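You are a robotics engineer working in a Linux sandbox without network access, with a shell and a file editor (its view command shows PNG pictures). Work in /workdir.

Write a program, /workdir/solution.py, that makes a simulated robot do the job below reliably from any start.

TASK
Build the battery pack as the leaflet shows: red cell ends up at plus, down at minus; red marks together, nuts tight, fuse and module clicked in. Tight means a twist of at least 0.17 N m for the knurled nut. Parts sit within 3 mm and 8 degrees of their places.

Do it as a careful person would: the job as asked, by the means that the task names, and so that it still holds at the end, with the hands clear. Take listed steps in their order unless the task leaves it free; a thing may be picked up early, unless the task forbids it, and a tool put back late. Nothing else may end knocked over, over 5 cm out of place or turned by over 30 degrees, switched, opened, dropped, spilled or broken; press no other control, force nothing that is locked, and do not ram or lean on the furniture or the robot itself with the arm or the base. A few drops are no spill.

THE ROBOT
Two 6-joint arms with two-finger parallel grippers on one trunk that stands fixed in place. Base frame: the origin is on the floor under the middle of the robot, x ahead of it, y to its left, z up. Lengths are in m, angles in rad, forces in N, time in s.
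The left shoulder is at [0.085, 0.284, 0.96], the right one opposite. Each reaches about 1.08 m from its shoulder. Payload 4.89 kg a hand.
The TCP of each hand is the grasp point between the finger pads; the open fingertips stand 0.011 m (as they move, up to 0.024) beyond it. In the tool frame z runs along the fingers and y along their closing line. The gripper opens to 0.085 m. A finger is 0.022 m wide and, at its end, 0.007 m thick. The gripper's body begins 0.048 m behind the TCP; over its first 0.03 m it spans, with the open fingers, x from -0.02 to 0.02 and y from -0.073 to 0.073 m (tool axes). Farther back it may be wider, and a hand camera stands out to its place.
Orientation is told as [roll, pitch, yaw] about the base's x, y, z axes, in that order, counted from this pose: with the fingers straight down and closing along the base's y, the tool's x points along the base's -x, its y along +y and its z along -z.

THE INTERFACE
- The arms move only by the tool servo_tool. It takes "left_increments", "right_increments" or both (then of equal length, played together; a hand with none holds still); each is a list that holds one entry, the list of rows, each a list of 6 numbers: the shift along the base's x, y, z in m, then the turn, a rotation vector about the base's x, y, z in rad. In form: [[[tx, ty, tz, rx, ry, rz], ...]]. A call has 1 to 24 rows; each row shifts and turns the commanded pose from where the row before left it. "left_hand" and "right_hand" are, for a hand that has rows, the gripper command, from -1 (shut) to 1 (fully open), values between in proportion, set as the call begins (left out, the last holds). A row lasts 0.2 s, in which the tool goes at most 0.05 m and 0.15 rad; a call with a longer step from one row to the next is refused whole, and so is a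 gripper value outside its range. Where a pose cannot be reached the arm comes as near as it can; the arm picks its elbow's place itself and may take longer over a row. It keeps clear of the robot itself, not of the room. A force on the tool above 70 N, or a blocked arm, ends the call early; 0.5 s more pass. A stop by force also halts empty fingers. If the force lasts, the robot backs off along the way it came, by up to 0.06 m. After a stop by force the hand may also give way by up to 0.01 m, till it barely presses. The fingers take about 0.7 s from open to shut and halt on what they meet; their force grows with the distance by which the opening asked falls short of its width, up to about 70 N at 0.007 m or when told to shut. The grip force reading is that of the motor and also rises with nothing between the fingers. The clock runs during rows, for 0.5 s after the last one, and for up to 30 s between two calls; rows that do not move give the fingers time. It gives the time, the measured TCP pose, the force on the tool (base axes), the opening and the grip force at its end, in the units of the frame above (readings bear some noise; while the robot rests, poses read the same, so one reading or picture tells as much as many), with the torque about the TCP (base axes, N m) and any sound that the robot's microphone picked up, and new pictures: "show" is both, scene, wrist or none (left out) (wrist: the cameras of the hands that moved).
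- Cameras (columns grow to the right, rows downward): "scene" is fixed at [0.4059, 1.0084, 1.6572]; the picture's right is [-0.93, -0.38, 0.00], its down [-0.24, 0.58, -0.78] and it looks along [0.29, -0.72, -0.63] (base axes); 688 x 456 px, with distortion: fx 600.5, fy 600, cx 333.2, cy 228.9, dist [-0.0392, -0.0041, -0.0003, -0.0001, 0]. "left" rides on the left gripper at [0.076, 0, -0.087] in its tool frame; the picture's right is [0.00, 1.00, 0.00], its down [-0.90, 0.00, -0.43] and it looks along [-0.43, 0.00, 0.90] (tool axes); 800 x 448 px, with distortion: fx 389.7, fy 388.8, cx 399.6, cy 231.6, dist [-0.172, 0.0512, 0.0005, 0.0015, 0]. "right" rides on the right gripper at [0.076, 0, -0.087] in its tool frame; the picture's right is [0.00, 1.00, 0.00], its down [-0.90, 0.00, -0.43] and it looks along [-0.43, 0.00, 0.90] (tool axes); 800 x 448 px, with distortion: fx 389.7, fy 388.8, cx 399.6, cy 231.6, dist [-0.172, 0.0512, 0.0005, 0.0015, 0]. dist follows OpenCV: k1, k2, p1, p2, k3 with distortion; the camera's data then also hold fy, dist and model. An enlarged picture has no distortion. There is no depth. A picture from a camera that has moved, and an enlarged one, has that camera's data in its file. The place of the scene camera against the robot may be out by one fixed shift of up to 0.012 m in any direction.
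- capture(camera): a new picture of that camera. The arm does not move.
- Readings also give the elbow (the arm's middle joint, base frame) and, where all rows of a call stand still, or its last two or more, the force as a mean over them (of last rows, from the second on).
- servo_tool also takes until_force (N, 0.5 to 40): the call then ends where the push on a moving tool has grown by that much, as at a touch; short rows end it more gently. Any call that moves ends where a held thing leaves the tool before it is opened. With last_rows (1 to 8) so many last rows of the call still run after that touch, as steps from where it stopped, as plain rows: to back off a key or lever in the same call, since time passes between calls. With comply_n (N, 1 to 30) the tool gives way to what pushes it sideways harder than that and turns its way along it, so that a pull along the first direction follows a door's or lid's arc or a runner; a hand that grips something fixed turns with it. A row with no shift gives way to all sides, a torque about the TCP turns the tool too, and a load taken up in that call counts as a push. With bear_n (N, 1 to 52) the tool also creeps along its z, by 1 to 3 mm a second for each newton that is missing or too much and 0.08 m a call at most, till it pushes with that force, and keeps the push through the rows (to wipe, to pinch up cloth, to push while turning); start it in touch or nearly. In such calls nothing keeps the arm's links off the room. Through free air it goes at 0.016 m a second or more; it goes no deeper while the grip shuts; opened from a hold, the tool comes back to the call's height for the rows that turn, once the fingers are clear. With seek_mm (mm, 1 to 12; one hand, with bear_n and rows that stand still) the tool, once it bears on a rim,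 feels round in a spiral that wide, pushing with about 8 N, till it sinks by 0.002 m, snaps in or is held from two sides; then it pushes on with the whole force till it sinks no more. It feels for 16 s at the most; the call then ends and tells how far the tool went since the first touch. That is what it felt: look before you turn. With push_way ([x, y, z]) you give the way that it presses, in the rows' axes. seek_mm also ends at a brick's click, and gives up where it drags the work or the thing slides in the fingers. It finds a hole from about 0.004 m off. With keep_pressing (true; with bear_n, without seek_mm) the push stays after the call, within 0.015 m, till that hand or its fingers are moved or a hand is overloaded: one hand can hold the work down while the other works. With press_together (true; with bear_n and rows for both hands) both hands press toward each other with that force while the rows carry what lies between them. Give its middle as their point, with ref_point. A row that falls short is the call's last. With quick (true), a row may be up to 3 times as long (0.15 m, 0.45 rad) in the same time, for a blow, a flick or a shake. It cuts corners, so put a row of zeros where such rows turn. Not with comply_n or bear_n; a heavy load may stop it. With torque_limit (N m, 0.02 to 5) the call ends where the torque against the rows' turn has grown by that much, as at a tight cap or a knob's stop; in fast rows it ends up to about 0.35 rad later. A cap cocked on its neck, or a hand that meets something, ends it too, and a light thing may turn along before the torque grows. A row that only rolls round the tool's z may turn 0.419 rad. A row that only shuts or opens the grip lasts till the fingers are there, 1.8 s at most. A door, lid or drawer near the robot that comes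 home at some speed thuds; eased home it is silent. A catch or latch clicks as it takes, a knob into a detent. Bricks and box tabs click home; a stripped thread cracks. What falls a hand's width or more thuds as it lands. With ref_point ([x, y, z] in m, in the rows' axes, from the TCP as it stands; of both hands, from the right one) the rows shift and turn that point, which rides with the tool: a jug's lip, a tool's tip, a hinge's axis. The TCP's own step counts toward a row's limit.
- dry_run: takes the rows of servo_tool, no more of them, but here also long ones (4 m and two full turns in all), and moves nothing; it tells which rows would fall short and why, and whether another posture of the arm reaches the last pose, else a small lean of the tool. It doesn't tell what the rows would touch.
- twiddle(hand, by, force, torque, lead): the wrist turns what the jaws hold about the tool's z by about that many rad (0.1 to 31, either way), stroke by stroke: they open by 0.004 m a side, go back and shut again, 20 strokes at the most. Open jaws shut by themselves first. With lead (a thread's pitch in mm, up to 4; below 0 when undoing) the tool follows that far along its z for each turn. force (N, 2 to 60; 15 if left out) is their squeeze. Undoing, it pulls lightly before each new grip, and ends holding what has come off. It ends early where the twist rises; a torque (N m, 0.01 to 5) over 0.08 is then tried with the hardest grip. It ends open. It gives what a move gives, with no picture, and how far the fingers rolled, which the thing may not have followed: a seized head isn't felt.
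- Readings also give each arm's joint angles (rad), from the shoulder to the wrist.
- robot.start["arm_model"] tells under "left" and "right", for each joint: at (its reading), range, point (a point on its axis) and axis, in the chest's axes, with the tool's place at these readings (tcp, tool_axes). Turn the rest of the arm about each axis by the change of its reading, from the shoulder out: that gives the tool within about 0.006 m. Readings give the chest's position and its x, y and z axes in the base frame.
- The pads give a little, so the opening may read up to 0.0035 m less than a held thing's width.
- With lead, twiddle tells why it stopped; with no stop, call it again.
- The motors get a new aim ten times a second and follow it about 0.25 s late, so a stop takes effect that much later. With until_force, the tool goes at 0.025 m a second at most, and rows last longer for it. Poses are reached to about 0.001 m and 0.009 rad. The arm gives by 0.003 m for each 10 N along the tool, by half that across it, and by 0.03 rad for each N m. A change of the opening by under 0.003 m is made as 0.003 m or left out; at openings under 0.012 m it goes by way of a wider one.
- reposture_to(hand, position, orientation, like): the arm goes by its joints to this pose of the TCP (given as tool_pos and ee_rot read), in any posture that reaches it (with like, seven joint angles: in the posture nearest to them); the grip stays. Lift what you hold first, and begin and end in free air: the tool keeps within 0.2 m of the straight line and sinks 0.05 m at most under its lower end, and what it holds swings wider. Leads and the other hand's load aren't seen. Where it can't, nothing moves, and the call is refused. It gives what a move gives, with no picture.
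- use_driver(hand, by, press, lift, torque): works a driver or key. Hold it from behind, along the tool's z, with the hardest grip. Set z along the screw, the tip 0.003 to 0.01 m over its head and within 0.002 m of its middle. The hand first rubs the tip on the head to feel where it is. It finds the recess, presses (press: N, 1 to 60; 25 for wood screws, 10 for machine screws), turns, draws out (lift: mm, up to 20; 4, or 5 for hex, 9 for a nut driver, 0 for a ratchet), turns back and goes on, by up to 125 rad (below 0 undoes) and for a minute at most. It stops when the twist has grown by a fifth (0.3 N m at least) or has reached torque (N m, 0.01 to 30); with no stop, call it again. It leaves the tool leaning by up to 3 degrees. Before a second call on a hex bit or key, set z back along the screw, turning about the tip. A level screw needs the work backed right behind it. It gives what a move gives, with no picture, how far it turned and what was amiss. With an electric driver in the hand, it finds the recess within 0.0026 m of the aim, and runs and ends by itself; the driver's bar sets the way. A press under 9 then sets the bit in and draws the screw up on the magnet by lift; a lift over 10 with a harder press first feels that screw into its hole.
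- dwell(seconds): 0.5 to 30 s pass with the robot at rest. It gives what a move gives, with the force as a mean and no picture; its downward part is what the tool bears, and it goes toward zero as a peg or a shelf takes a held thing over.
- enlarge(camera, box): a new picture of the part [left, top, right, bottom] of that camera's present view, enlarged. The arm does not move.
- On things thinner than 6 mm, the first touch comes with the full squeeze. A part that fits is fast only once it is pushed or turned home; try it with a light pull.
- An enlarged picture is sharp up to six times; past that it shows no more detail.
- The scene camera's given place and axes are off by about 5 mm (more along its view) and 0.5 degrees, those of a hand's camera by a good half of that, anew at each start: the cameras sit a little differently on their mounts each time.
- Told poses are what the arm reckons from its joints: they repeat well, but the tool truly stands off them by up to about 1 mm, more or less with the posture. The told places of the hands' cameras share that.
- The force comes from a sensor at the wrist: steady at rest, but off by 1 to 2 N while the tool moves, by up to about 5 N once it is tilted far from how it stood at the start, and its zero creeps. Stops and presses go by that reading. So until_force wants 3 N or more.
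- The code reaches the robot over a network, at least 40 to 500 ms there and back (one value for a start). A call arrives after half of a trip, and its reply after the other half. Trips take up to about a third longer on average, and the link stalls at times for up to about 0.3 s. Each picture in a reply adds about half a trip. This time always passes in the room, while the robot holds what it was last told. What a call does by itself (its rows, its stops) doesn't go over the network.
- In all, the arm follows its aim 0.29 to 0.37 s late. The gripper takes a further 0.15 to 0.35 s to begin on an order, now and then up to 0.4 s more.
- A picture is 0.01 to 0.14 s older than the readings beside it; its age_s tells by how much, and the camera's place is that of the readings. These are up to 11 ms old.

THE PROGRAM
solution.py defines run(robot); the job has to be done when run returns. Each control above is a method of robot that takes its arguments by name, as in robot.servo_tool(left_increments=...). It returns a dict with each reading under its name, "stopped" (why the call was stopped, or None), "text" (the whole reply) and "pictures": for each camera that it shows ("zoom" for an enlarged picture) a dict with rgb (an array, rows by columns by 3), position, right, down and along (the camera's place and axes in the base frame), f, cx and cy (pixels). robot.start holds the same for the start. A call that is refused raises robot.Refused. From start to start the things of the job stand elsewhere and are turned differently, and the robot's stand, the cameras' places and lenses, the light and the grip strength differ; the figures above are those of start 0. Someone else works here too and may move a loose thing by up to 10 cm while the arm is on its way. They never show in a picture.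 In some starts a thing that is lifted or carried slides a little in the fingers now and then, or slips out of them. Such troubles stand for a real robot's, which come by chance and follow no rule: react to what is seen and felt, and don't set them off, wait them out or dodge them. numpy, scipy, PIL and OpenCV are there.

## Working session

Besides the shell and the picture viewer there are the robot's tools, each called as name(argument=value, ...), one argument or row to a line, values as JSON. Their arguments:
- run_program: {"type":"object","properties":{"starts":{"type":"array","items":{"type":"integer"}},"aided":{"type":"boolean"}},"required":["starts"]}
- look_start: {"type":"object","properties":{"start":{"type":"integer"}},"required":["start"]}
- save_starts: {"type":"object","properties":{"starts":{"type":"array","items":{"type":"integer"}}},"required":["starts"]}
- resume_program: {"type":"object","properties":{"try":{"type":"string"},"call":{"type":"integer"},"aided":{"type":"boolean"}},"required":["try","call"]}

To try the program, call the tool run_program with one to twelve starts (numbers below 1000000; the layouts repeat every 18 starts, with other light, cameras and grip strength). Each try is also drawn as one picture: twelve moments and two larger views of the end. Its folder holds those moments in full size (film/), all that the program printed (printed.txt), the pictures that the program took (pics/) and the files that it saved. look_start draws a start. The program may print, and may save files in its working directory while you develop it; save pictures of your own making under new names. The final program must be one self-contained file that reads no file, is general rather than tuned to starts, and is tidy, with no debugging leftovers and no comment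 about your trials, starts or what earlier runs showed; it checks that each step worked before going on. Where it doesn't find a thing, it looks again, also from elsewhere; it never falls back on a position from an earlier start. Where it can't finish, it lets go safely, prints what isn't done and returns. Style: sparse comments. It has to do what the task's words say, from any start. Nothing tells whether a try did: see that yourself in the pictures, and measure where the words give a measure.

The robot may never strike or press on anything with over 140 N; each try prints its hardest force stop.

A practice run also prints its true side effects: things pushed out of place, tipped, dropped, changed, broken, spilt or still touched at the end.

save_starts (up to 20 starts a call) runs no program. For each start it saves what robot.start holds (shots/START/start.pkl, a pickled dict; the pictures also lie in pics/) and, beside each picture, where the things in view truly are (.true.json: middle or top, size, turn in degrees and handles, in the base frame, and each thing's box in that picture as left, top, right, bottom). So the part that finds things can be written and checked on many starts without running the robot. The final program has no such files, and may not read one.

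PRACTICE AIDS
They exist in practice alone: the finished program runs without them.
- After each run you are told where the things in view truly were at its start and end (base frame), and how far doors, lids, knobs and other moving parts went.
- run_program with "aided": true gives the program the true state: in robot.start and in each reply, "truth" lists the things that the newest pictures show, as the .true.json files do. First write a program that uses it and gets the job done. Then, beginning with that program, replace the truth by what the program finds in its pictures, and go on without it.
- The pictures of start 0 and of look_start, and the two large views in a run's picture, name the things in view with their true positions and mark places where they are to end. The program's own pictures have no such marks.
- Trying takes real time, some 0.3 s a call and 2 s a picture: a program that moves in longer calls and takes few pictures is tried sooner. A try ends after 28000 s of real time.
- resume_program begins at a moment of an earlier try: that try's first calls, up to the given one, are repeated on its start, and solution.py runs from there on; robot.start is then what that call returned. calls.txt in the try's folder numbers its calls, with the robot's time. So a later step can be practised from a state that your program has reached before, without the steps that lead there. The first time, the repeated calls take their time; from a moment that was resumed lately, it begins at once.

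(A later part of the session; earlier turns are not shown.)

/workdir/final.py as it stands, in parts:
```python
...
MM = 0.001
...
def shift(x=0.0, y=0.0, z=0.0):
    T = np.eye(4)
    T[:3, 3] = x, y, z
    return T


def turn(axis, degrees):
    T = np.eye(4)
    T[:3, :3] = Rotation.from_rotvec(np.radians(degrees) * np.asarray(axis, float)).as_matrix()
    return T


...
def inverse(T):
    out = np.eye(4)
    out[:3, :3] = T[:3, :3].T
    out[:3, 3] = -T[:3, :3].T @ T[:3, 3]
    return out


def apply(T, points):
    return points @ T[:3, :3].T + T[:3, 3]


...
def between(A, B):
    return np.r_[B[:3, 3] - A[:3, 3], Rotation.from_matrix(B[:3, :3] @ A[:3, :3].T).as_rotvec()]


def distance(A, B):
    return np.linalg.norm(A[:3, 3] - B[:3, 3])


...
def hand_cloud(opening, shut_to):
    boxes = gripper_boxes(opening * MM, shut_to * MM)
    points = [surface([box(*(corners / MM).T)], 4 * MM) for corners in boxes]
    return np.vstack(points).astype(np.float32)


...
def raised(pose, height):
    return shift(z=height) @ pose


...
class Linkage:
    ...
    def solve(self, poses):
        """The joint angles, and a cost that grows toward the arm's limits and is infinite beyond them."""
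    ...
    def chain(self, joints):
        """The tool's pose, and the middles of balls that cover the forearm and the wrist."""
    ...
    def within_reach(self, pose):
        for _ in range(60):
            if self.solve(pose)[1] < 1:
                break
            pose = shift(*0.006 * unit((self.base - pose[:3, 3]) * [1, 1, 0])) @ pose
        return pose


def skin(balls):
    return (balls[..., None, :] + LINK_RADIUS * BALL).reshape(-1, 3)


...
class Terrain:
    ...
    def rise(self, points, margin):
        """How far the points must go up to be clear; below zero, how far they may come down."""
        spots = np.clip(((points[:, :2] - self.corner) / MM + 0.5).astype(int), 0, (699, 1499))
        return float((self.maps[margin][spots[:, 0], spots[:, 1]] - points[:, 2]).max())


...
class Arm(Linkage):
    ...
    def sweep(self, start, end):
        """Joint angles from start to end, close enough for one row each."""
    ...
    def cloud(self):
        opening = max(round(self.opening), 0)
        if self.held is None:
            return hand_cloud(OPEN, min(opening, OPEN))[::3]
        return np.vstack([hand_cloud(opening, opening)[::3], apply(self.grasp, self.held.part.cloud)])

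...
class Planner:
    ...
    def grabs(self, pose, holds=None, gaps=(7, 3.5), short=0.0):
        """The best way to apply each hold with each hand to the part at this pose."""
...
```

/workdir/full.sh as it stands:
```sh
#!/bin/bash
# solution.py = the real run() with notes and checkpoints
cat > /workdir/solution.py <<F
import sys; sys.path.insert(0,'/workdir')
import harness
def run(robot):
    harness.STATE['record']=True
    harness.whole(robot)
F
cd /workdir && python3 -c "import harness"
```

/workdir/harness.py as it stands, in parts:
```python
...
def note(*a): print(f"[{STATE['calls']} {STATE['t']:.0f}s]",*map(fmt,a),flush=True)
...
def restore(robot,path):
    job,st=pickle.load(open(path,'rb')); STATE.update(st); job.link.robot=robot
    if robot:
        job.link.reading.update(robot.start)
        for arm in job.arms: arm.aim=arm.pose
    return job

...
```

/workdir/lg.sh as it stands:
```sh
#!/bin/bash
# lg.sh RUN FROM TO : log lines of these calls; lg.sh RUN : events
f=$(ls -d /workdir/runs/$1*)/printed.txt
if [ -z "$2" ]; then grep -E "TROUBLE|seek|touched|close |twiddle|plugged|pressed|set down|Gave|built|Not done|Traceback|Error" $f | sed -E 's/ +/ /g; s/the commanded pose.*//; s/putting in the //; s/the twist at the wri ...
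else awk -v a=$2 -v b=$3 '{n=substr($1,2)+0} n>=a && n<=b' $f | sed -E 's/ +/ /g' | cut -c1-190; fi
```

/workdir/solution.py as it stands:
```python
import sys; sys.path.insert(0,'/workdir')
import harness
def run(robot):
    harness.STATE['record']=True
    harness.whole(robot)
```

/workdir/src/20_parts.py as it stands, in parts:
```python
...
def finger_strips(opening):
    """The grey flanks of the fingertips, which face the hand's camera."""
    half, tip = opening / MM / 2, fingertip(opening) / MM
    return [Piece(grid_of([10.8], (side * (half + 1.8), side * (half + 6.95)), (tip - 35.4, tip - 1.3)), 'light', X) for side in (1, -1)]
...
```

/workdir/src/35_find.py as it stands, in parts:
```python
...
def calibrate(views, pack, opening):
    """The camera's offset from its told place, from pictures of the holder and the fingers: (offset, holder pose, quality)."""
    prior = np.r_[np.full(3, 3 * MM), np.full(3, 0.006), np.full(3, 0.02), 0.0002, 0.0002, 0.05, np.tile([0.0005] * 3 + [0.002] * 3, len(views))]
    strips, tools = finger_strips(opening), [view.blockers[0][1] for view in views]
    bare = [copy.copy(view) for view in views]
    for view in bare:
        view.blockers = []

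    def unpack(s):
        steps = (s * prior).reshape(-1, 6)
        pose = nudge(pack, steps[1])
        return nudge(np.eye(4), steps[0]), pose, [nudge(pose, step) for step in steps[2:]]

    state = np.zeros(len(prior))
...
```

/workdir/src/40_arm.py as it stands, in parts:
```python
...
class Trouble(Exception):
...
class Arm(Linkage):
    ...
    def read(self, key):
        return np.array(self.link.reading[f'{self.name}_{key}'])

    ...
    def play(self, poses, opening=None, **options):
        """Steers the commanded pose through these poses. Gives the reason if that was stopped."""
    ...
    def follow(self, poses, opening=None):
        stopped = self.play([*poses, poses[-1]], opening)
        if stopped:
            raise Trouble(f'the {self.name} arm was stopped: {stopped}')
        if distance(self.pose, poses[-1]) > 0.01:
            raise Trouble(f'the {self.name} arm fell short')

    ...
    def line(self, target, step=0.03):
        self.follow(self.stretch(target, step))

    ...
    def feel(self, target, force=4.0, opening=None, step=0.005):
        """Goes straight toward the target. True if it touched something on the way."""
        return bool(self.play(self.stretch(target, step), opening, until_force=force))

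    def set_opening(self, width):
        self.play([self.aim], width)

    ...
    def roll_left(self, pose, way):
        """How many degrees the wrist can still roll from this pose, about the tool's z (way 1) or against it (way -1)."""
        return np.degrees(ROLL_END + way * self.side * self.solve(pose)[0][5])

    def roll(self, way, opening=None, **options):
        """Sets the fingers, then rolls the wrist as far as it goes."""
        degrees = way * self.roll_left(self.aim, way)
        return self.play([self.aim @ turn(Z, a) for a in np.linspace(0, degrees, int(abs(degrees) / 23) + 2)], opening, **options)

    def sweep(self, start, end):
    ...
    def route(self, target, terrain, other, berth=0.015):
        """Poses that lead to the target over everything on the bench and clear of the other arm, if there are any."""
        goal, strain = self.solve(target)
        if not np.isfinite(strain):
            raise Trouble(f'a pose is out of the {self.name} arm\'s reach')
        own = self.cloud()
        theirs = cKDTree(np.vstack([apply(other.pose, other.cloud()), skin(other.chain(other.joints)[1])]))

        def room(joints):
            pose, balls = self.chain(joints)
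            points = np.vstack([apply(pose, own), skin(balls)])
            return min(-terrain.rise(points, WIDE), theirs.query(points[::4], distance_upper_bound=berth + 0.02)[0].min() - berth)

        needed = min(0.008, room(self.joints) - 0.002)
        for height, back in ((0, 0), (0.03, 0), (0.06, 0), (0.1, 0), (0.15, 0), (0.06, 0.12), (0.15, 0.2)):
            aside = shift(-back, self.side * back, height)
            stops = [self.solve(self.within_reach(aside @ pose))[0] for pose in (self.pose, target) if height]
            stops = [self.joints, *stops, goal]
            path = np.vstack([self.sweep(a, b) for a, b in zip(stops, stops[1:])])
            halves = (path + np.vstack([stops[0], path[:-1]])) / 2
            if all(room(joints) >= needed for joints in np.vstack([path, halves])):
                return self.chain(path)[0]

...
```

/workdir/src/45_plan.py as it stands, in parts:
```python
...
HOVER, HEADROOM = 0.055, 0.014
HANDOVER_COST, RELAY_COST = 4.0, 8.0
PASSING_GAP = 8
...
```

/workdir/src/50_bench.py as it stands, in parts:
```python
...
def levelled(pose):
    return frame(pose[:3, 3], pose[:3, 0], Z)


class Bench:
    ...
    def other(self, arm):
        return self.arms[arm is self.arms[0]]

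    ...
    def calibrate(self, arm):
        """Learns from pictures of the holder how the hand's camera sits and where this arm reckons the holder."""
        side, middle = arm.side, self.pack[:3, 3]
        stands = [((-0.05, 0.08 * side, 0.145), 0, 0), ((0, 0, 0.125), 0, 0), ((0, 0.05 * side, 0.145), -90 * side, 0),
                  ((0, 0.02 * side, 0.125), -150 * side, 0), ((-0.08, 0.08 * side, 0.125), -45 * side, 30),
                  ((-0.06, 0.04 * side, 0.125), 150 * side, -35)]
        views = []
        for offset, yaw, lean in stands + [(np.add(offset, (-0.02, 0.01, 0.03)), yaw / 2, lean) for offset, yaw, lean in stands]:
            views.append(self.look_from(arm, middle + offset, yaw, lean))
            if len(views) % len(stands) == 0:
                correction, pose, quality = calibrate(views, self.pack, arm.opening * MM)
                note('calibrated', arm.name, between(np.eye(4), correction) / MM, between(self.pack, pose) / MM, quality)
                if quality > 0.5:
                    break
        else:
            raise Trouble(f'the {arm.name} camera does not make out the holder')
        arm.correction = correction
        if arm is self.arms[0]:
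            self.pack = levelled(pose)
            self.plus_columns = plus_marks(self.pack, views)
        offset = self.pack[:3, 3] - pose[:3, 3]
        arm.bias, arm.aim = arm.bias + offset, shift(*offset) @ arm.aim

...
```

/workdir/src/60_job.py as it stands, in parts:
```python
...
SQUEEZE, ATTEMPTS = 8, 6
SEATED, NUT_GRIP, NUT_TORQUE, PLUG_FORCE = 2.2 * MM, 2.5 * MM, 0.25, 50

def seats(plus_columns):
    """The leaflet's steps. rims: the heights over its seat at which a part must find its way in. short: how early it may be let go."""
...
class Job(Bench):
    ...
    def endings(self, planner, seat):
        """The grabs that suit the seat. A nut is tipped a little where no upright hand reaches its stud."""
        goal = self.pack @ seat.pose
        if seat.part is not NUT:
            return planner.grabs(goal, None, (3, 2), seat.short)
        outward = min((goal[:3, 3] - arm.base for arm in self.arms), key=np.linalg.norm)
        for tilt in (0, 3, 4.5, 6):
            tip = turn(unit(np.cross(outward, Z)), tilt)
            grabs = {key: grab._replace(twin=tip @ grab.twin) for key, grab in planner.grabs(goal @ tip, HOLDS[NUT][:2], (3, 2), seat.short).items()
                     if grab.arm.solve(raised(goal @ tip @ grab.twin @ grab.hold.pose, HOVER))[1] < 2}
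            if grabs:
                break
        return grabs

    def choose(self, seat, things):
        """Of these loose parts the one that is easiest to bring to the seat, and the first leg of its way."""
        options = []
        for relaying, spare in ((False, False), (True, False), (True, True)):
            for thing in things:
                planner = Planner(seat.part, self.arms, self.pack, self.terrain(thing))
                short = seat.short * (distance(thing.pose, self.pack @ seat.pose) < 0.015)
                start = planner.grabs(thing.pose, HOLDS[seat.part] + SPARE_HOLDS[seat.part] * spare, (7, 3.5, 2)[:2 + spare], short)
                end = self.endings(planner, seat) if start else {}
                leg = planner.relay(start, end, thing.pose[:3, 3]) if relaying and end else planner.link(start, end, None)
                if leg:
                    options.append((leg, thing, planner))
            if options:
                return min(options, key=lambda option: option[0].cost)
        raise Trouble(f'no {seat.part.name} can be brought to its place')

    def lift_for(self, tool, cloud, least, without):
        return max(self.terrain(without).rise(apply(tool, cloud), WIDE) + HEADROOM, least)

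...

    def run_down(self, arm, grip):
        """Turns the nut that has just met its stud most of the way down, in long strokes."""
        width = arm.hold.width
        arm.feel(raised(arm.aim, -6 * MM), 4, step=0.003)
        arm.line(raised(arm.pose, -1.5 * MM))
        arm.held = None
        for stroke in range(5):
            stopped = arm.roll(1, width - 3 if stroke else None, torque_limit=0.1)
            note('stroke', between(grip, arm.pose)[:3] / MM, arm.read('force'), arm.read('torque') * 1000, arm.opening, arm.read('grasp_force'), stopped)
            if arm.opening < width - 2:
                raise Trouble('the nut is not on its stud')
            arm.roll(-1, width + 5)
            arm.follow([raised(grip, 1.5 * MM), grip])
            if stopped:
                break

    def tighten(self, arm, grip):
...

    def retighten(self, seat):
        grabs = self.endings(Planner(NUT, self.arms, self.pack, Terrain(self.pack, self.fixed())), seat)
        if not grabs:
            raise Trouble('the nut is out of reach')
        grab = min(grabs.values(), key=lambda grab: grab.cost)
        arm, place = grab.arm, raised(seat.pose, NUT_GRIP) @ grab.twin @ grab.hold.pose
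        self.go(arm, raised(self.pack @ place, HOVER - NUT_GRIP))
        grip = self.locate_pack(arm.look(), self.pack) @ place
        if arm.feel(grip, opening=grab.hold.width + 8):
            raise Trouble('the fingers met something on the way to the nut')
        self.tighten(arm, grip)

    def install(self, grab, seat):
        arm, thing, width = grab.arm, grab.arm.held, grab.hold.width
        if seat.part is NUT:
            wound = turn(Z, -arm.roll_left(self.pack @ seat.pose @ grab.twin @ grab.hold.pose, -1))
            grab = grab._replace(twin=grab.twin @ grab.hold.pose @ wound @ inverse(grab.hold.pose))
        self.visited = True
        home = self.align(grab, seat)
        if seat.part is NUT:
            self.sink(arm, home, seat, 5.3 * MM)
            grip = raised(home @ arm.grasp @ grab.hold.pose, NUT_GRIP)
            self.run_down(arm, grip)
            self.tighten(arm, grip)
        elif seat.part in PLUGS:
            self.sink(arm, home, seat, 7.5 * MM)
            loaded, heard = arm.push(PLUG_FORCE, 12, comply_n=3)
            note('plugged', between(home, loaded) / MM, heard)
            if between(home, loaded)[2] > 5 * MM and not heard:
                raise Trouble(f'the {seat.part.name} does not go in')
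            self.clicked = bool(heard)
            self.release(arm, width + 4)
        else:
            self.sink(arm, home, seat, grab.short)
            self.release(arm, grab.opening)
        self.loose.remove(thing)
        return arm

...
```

```bash
cd /workdir; cat > t28.py <<'E'
from lab import *
job=restore(None,'runs/022_start17/ck314.pkl')
seat=seats(job.plus_columns)[len(job.built)]
leg,thing,planner=job.choose(seat,[t for t in job.loose if t.part is seat.part])
grab=leg.grabs[0]; arm,hold=grab.arm,grab.hold
pose=thing.pose@grab.twin
lift=job.lift_for(pose@hold.pose,hand_cloud(OPEN,round(hold.width)),HOVER,thing)
target=raised(pose@hold.pose,lift)
print(lift,arm.joints,arm.solve(target))
terrain=job.terrain(); other=job.other(arm)
own=arm.cloud()
def room(joints):
    pose,balls=arm.chain(joints)
    return -terrain.rise(apply(pose,own),WIDE)/MM,-terrain.rise(skin(balls),WIDE)/MM
print(room(arm.joints),room(arm.solve(target)[0]))
goal=arm.solve(target)[0]
for height, back in ((0, 0), (0.03, 0), (0.06, 0), (0.1, 0), (0.15, 0), (0.06, 0.12), (0.15, 0.2)):
    aside = shift(-back, arm.side * back, height)
    stops = [arm.solve(arm.within_reach(aside @ pose))[0] for pose in (arm.pose, target) if height]
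    stops = [arm.joints, *stops, goal]
    path = np.vstack([arm.sweep(a, b) for a, b in zip(stops, stops[1:])])
    print(height,back,np.array([min(room(j)) for j in path]).round())
E
python3 t28.py
```

```text
0.055 [ 0.103  0.702  1.367  2.171  1.325 -1.194] (array([-0.291 ,  0.7481,  1.4478,  2.0516,  0.9891,  1.2992]), array(0.106))
(10.22926190009643, 213.51434484852172) (7.7389596178071285, 173.04202659134026)
0 0 [ 8.  6.  7.  7.  9.  8. 11. 30. 27. 24. 21. 19. 19. 21. 20. 23. 22. 25. 24. 21. 14.  8.]
0.03 0 [41. 38. 37. 37. 37. 38. 39. 41. 60. 57. 54. 52. 49. 49. 51. 50. 53. 52. 52. 54. 51. 44. 38.  8.]
0.06 0 [39. 71. 68. 67. 67. 67. 68. 69. 71. 90. 87. 84. 82. 79. 79. 81. 80. 83. 82. 82. 84. 81. 74. 68. 38.  8.]
0.1 0 [ 42.  76. 111. 108. 107. 107. 107. 108. 109. 111. 130. 127. 124. 122. 119. 119. 121. 120. 123. 122. 122. 124. 121. 114. 108.  74.  41.   8.]
0.15 0 [ 46.  83. 121. 161. 158. 157. 157. 157. 158. 159. 161. 180. 177. 174. 172. 169. 169. 171. 170. 173. 172. 172. 174. 171. 164. 158. 120.  82.  44.   8.]
0.06 0.12 [ 65. 127. 127. 137. 130. 125. 121. 116. 111. 107. 104. 104. 104. 102. 104. 103. 105. 107. 109. 108. 108. 107. 107. 107. 108. 109.   9.  25. -22. -45. -20.   8.]
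0.15 0.2 [ 78. 145. 153. 157. 174. 189. 202. 212. 235. 231. 226. 222. 222. 226. 222. 218. 214. 212. 212. 214. 214. 212. 211. 210. 123.  78.  72.  28.  24.  13. -43.  -6. -14.  10.  19.  -4. -27. -11.   8.]
```

```bash
cd /workdir; for r in 017_start9 018_start9 019_start9 020_start4 022_start5 022_start6; do echo $r; grep -E "twiddle \[" runs/$r/printed.txt | sed -E 's/ +/ /g; s/the twist at the wrist rose to the//' | cut -c1-120 | head -8; done; grep -E "stroke \[" runs/022_start6/printed.txt | sed -E 's/ +/ /g' | cut -c1-120
```

```text
017_start9
[221 473s] twiddle [-1.5 -0. 2.3] 34.10 None fingers rolled: 6.999 | strokes: 3
[223 489s] twiddle [-1.2 0.9 1.7] 32.90  torque asked for fingers rolled: 0.489 | strokes: 2
[267 611s] twiddle [-0.3 0.3 2.5] 34.10 None fingers rolled: 6.999 | strokes: 3
[269 627s] twiddle [-0.2 -0.1 2.6] 33.60  torque asked for fingers rolled: 0.489 | strokes: 2
018_start9
019_start9
[266 591s] twiddle [0.5 0.2 0.2] 32.90  torque asked for fingers rolled: 7.54 | strokes: 4
020_start4
[480 968s] twiddle [ 0.8 -1. -0.2] 34.10  torque asked for fingers rolled: 7.156 | strokes: 4
[515 1082s] twiddle [ 0.5 0.2 -0.7] 34.10  torque asked for fingers rolled: 7.156 | strokes: 4
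022_start5
[452 979s] twiddle [-1.2 0.3 -0.5] 32.80  torque asked for fingers rolled: 7.54 | strokes: 4
[500 1125s] twiddle [ 0.5 -1.7 1.3] 34.50  torque asked for fingers rolled: 6.65 | strokes: 4
022_start6
[405 958s] twiddle [-0.2 1.3 -0.3] 34.40  torque asked for fingers rolled: 7.103 | strokes: 4
[439 1121s] twiddle [0.9 2.1 7.1] 0.00 the grip shut on nothing fingers rolled: 7.47 | strokes: 5
[450 1149s] twiddle [ 0.3 -0.4 2.6] 0.00 the grip shut on nothing fingers rolled: 0.0 | strokes: 0
[460 1187s] twiddle [ 0.4 0.1 -0.1] 33.30  torque asked for fingers rolled: 0.105 | strokes: 2
[390 878s] stroke [2.7 0.9 3.2] [0.9 3. 2. ] [ -80. -130. 50.] 22.70 34.6 None
[393 889s] stroke [-0.5 0.5 -1. ] [-1.4 3.8 0. ] [-30. 80. 40.] 22.40 17.9 None
[396 901s] stroke [ 0.8 0.6 -0.6] [ 1.2 3.4 -0.2] [-100. -80. 40.] 22.70 17.8 None
[399 911s] stroke [ 0.1 0.7 -0.6] [ 1.4 3.3 -0.1] [-40. -60. 40.] 22.70 17.8 None
[402 923s] stroke [ 0.2 0.6 -0.6] [ 1.4 3.4 -0.6] [-40. -90. 40.] 22.40 17.1 None
[424 1002s] stroke [1.6 1.9 1.5] [-0.7 0.8 2.7] [-70. -10. 20.] 22.40 32.9 None
[427 1014s] stroke [ 0.3 1. -1.1] [0. 3.1 0.7] [-70. 40. 30.] 22.40 17.3 None
[430 1026s] stroke [ 0.1 0.8 -0.7] [1.6 3.2 0.4] [-80. 130. 10.] 22.70 17.7 None
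[433 1037s] stroke [ 0.9 1.6 -0.2] [6.3 5.6 0.9] [90. 40. 40.] 22.40 17.6 None
[436 1048s] stroke [ 0.3 1. -0.8] [3.2 4.8 0.9] [-150. 20. 40.] 22.70 17.4 None
```

```bash
cd /workdir; python3 - <<'E'
import re
def sub(f,a,b):
    s=open(f).read(); assert s.count(a)==1,(f,a,s.count(a)); open(f,'w').write(s.replace(a,b))
sub('src/40_arm.py',"needed = min(0.008, room(self.joints) - 0.002)","needed = min(0.008, room(self.joints) - 0.002, max(room(goal) - 0.002, 0))")
sub('src/40_arm.py','''    def roll(self, way, opening=None, **options):
        """Sets the fingers, then rolls the wrist as far as it goes."""
        degrees = way * self.roll_left(self.aim, way)
        return self.play([self.aim @ turn(Z, a) for a in np.linspace(0, degrees, int(abs(degrees) / 23) + 2)], opening, **options)
''','''    def roll(self, way, opening=None, step=23, pivot=np.eye(4), **options):
        """Sets the fingers, then rolls the wrist as far as it goes."""
        degrees = way * self.roll_left(self.aim, way)
        angles = np.linspace(0, degrees, int(abs(degrees) / step) + 2)
        return self.play([self.aim @ pivot @ turn(Z, a) @ inverse(pivot) for a in angles], opening, **options)
''')
sub('src/35_find.py','''    strips, tools = finger_strips(opening), [view.blockers[0][1] for view in views]
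    bare = [copy.copy(view) for view in views]
''','''    strips, tools = finger_strips(opening), [view.blockers[0][1] for view in views]
    views, bare = ([copy.copy(view) for view in views] for _ in range(2))
''')
sub('src/50_bench.py','''                correction, pose, quality = calibrate(views, self.pack, arm.opening * MM)
''','''                tries = [calibrate(views, raised(self.pack, height * MM), arm.opening * MM) for height in (-8, -4, 0, 4, 8)]
                correction, pose, quality = max(tries, key=lambda entry: entry[2])
''')
sub('src/50_bench.py','''            self.pack = levelled(pose)
            self.plus_columns''','''            self.pack = levelled(pose)
            for view in views:
                view.pose = view.told @ correction
            self.plus_columns''')
sub('src/60_job.py','''        if seat.part is not NUT:
            return planner.grabs(goal, None, (3, 2), seat.short)
''','''        if seat.part is not NUT:
            def blind(grab):
                return (goal @ grab.twin @ grab.hold.pose @ grab.arm.mount)[2, 2] > -0.45

            return {key: grab._replace(cost=grab.cost + BLIND_COST * blind(grab)) for key, grab in planner.grabs(goal, None, (3, 2), seat.short).items()}
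''')
sub('src/60_job.py','''                short = seat.short * (distance(thing.pose, self.pack @ seat.pose) < 0.015)
''','''                short = max(seat.short * (distance(thing.pose, self.pack @ seat.pose) < 0.015), 1.2 * MM)
''')
s=open('src/60_job.py').read()
a=s.index('    def run_down('); b=s.index('    def retighten(')
s=s[:a]+'''    def start_thread(self, arm):
        """Presses the held nut onto its stud and gives it a first turn about its own axis."""
        arm.feel(raised(arm.aim, -6 * MM), 4, step=0.003)
        arm.line(raised(arm.pose, -1.5 * MM))
        arm.held = None
        stopped = arm.roll(1, None, 8, shift(*arm.grasp[:2, 3]), torque_limit=0.1)
        note('first stroke', arm.grasp[:3, 3] / MM, arm.read('force'), arm.read('torque') * 1000, arm.opening, stopped)

    def draw_tight(self, arm, width, idle):
        """Turns the gripped nut on in small steps. True once the wrist feels the full twist."""
        for _ in range(min(int(arm.roll_left(arm.aim, 1) / 4), 30)):
            note('  twist', (arm.read('torque')[2] - idle) * 1000, arm.roll_left(arm.pose, 1), arm.opening, arm.read('grasp_force'), arm.read('force'))
            if arm.read('torque')[2] - idle > NUT_TORQUE:
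                return True
            arm.play([arm.aim, arm.aim @ turn(Z, 4)], width - 5)
        return False

    def screw_down(self, arm, grip, width, quick_strokes):
        for stroke in range(quick_strokes + 8):
            arm.roll(-1, width + 5)
            arm.follow([raised(grip, 1.5 * MM), grip])
            idle = arm.read('torque')[2]
            squeeze, step = (3, 23) if stroke < quick_strokes else (4, 8)
            met = arm.roll(1, width - squeeze, step, torque_limit=0.1)
            note('stroke', between(grip, arm.pose)[:3] / MM, arm.read('force'), arm.read('torque') * 1000, idle * 1000, arm.opening, arm.read('grasp_force'), arm.roll_left(arm.pose, 1), met)
            if arm.opening < width - 2:
                raise Trouble('the nut is not on its stud')
            if met and self.draw_tight(arm, width, idle):
                arm.set_opening(width + 5)
                note('released', (arm.read('torque')[2] - idle) * 1000)
                return arm.line(raised(arm.pose, HOVER), 0.02)
        raise Trouble('the nut does not come tight')

'''+s[b:]
open('src/60_job.py','w').write(s)
sub('src/60_job.py','''        if arm.feel(grip, opening=grab.hold.width + 8):
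            raise Trouble('the fingers met something on the way to the nut')
        self.tighten(arm, grip)
''','''        if arm.feel(grip, opening=grab.hold.width + 5):
            raise Trouble('the fingers met something on the way to the nut')
        self.screw_down(arm, grip, grab.hold.width, 0)
''')
sub('src/60_job.py','''        if not grabs:
            raise Trouble('the nut is out of reach')
        grab = min(grabs.values(), key=lambda grab: grab.cost)
''','''        if not grabs:
            raise Trouble('the nut is out of reach')
        grab = self.wound_back(min(grabs.values(), key=lambda grab: grab.cost), seat)
''')
sub('src/60_job.py','''    def retighten(''','''    def wound_back(self, grab, seat):
        """The same grab on a nut, with the wrist rolled back for a full stroke."""
        wound = turn(Z, -grab.arm.roll_left(self.pack @ seat.pose @ grab.twin @ grab.hold.pose, -1))
        return grab._replace(twin=grab.twin @ grab.hold.pose @ wound @ inverse(grab.hold.pose))

    def retighten(''')
sub('src/60_job.py','''            wound = turn(Z, -arm.roll_left(self.pack @ seat.pose @ grab.twin @ grab.hold.pose, -1))
            grab = grab._replace(twin=grab.twin @ grab.hold.pose @ wound @ inverse(grab.hold.pose))
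        self.visited''','''            grab = self.wound_back(grab, seat)
        self.visited''')
sub('src/60_job.py','''            self.run_down(arm, grip)
            self.tighten(arm, grip)
''','''            self.start_thread(arm)
            self.screw_down(arm, grip, width, 5)
''')
sub('src/60_job.py',"2.2 * MM, 2.5 * MM, 0.25, 50","2.2 * MM, 1.2 * MM, 0.25, 50")
sub('src/45_plan.py',"HANDOVER_COST, RELAY_COST = 4.0, 8.0","HANDOVER_COST, RELAY_COST, BLIND_COST = 4.0, 8.0, 14.0")
E
sed -i 's/|twiddle|/|released|/' lg.sh; grep -n "leg = planner" src/60_job.py
```

```text
52:                leg = planner.relay(start, end, thing.pose[:3, 3]) if relaying and end else planner.link(start, end, None)
```

```bash
cd /workdir; python3 - <<'E'
def sub(f,a,b):
    s=open(f).read(); assert s.count(a)==1,(f,a,s.count(a)); open(f,'w').write(s.replace(a,b))
sub('src/60_job.py','''            if options:
                return min(options, key=lambda option: option[0].cost)
''','''            if any(relaying or option[0].cost < BLIND_COST for option in options):
                return min(options, key=lambda option: option[0].cost)
''')
E
cat > t29.py <<'E'
from lab import *
import time
for run,ck in (('022_start6',None),('021_start16',None),('022_start5',None),('020_start4',None)):
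    cks=sorted(glob.glob(f'runs/{run}/ck*.pkl'),key=lambda f:int(f.split('ck')[-1][:-4]))
    for c in cks[1:]:
        job=restore(None,c)
        if len(job.built)>=18 or len(job.built) not in (1,2,8,10,11,13,16,17): continue
        seat=seats(job.plus_columns)[len(job.built)]
        t=time.time()
        try:
            leg,thing,planner=job.choose(seat,[t for t in job.loose if t.part is seat.part])
            print(run,seat.label,round(leg.cost,1),[(g.arm.name,g.hold.lean,round(g.short/MM,1)) for g in leg.grabs],leg.goal is not None,round(time.time()-t,1))
        except Trouble as e: print(run,seat.label,e)
E
python3 t29.py; python3 build.py
```

```text
022_start6 cell at x -22, y -39 6.2 [('left', 0, 0.0), ('right', 90, 0.0), ('left', 15, 0.0)] False 1.5
022_start6 cell at x 22, y -13 0.4 [('left', 0, 0.0), ('left', 0, 0.0)] False 1.1
022_start6 sleeve at y 68 0.2 [('left', 0, 0.0), ('left', 0, 0.0)] False 0.4
022_start6 spacer 1.8 [('right', 15, 0.0), ('right', 15, 0.0)] False 0.2
022_start6 guard at x 40 2.0 [('right', 30, 0.0), ('right', 30, 12.6)] False 0.3
022_start6 contact plate 0.5 [('left', -15, 0.0), ('left', -15, 0.0)] False 0.1
022_start6 fuse no fuse can be brought to its place
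021_start16 cell at x -22, y -39 6.3 [('left', 0, 0.0), ('right', 90, 0.0), ('left', 15, 0.0)] False 1.3
021_start16 cell at x 22, y -13 0.8 [('left', 15, 0.0), ('left', 15, 0.0)] False 0.9
021_start16 sleeve at y 68 0.3 [('left', 0, 0.0), ('left', 0, 0.0)] False 0.4
021_start16 spacer 2.9 [('right', 30, 0.0), ('right', 30, 11.6)] False 0.1
021_start16 guard at x 40 4.3 [('right', 45, 0.0), ('right', 45, 12.6)] False 0.2
021_start16 contact plate 0.7 [('left', -15, 0.0), ('left', -15, 0.0)] False 0.1
021_start16 fuse 18.8 [('left', 65, 0.0), ('left', 65, 0.0)] True 1.5
022_start5 cell at x -22, y -39 6.2 [('left', 0, 0.0), ('right', 90, 0.0), ('left', 15, 0.0)] False 1.6
022_start5 cell at x 22, y -13 0.3 [('right', 0, 0.0), ('right', 0, 0.0)] False 1.1
022_start5 sleeve at y 68 0.2 [('left', 0, 0.0), ('left', 0, 0.0)] False 0.4
022_start5 spacer 2.1 [('right', 0, 0.0), ('right', 0, 12.6)] False 0.1
022_start5 guard at x 40 1.3 [('right', 15, 0.0), ('right', 15, 12.6)] False 0.2
022_start5 contact plate 0.3 [('right', 0, 0.0), ('right', 0, 0.0)] False 0.1
022_start5 fuse 1.2 [('left', 30, 0.1), ('left', 30, 1.6)] False 0.1
022_start5 module 3.2 [('right', 30, 0.0), ('right', 30, 4.9)] False 0.1
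020_start4 cell at x -22, y -39 6.2 [('left', 0, 0.0), ('right', 90, 0.0), ('left', 0, 0.0)] False 1.6
020_start4 cell at x 22, y -13 0.3 [('left', 0, 0.0), ('left', 0, 0.0)] False 1.2
020_start4 sleeve at y 68 0.2 [('left', 0, 0.0), ('left', 0, 0.0)] False 0.6
020_start4 spacer 1.6 [('right', 15, 0.0), ('right', 15, 0.0)] False 0.1
020_start4 guard at x 40 1.3 [('right', 15, 0.0), ('right', 15, 12.6)] False 0.2
020_start4 contact plate 0.3 [('right', 0, 0.0), ('right', 0, 0.0)] False 0.1
020_start4 fuse 1.3 [('left', 30, 0.0), ('left', 30, 1.6)] False 0.1
020_start4 module 1.4 [('right', 30, 0.0), ('right', 30, 4.9)] False 0.1
undefined: set()
never used: {'row', 'heading'}
unused in proposals {'row'}
unused in start_thread {'stopped'}
1867 lines; longest 159
```

```bash
cd /workdir; sed -i 's/job=restore(None,c)/job=restore(None,c); job.surveyed=True/; s/^for run,ck in .*/for run,ck in (("022_start6",None),):/; s/not in (1,2,8,10,11,13,16,17)/not in (16,)/' t29.py; python3 t29.py; ./full.sh
```

```text
022_start6 fuse 3.1 [('left', 60, 0.0), ('left', 60, 3.7)] False 0.1
```

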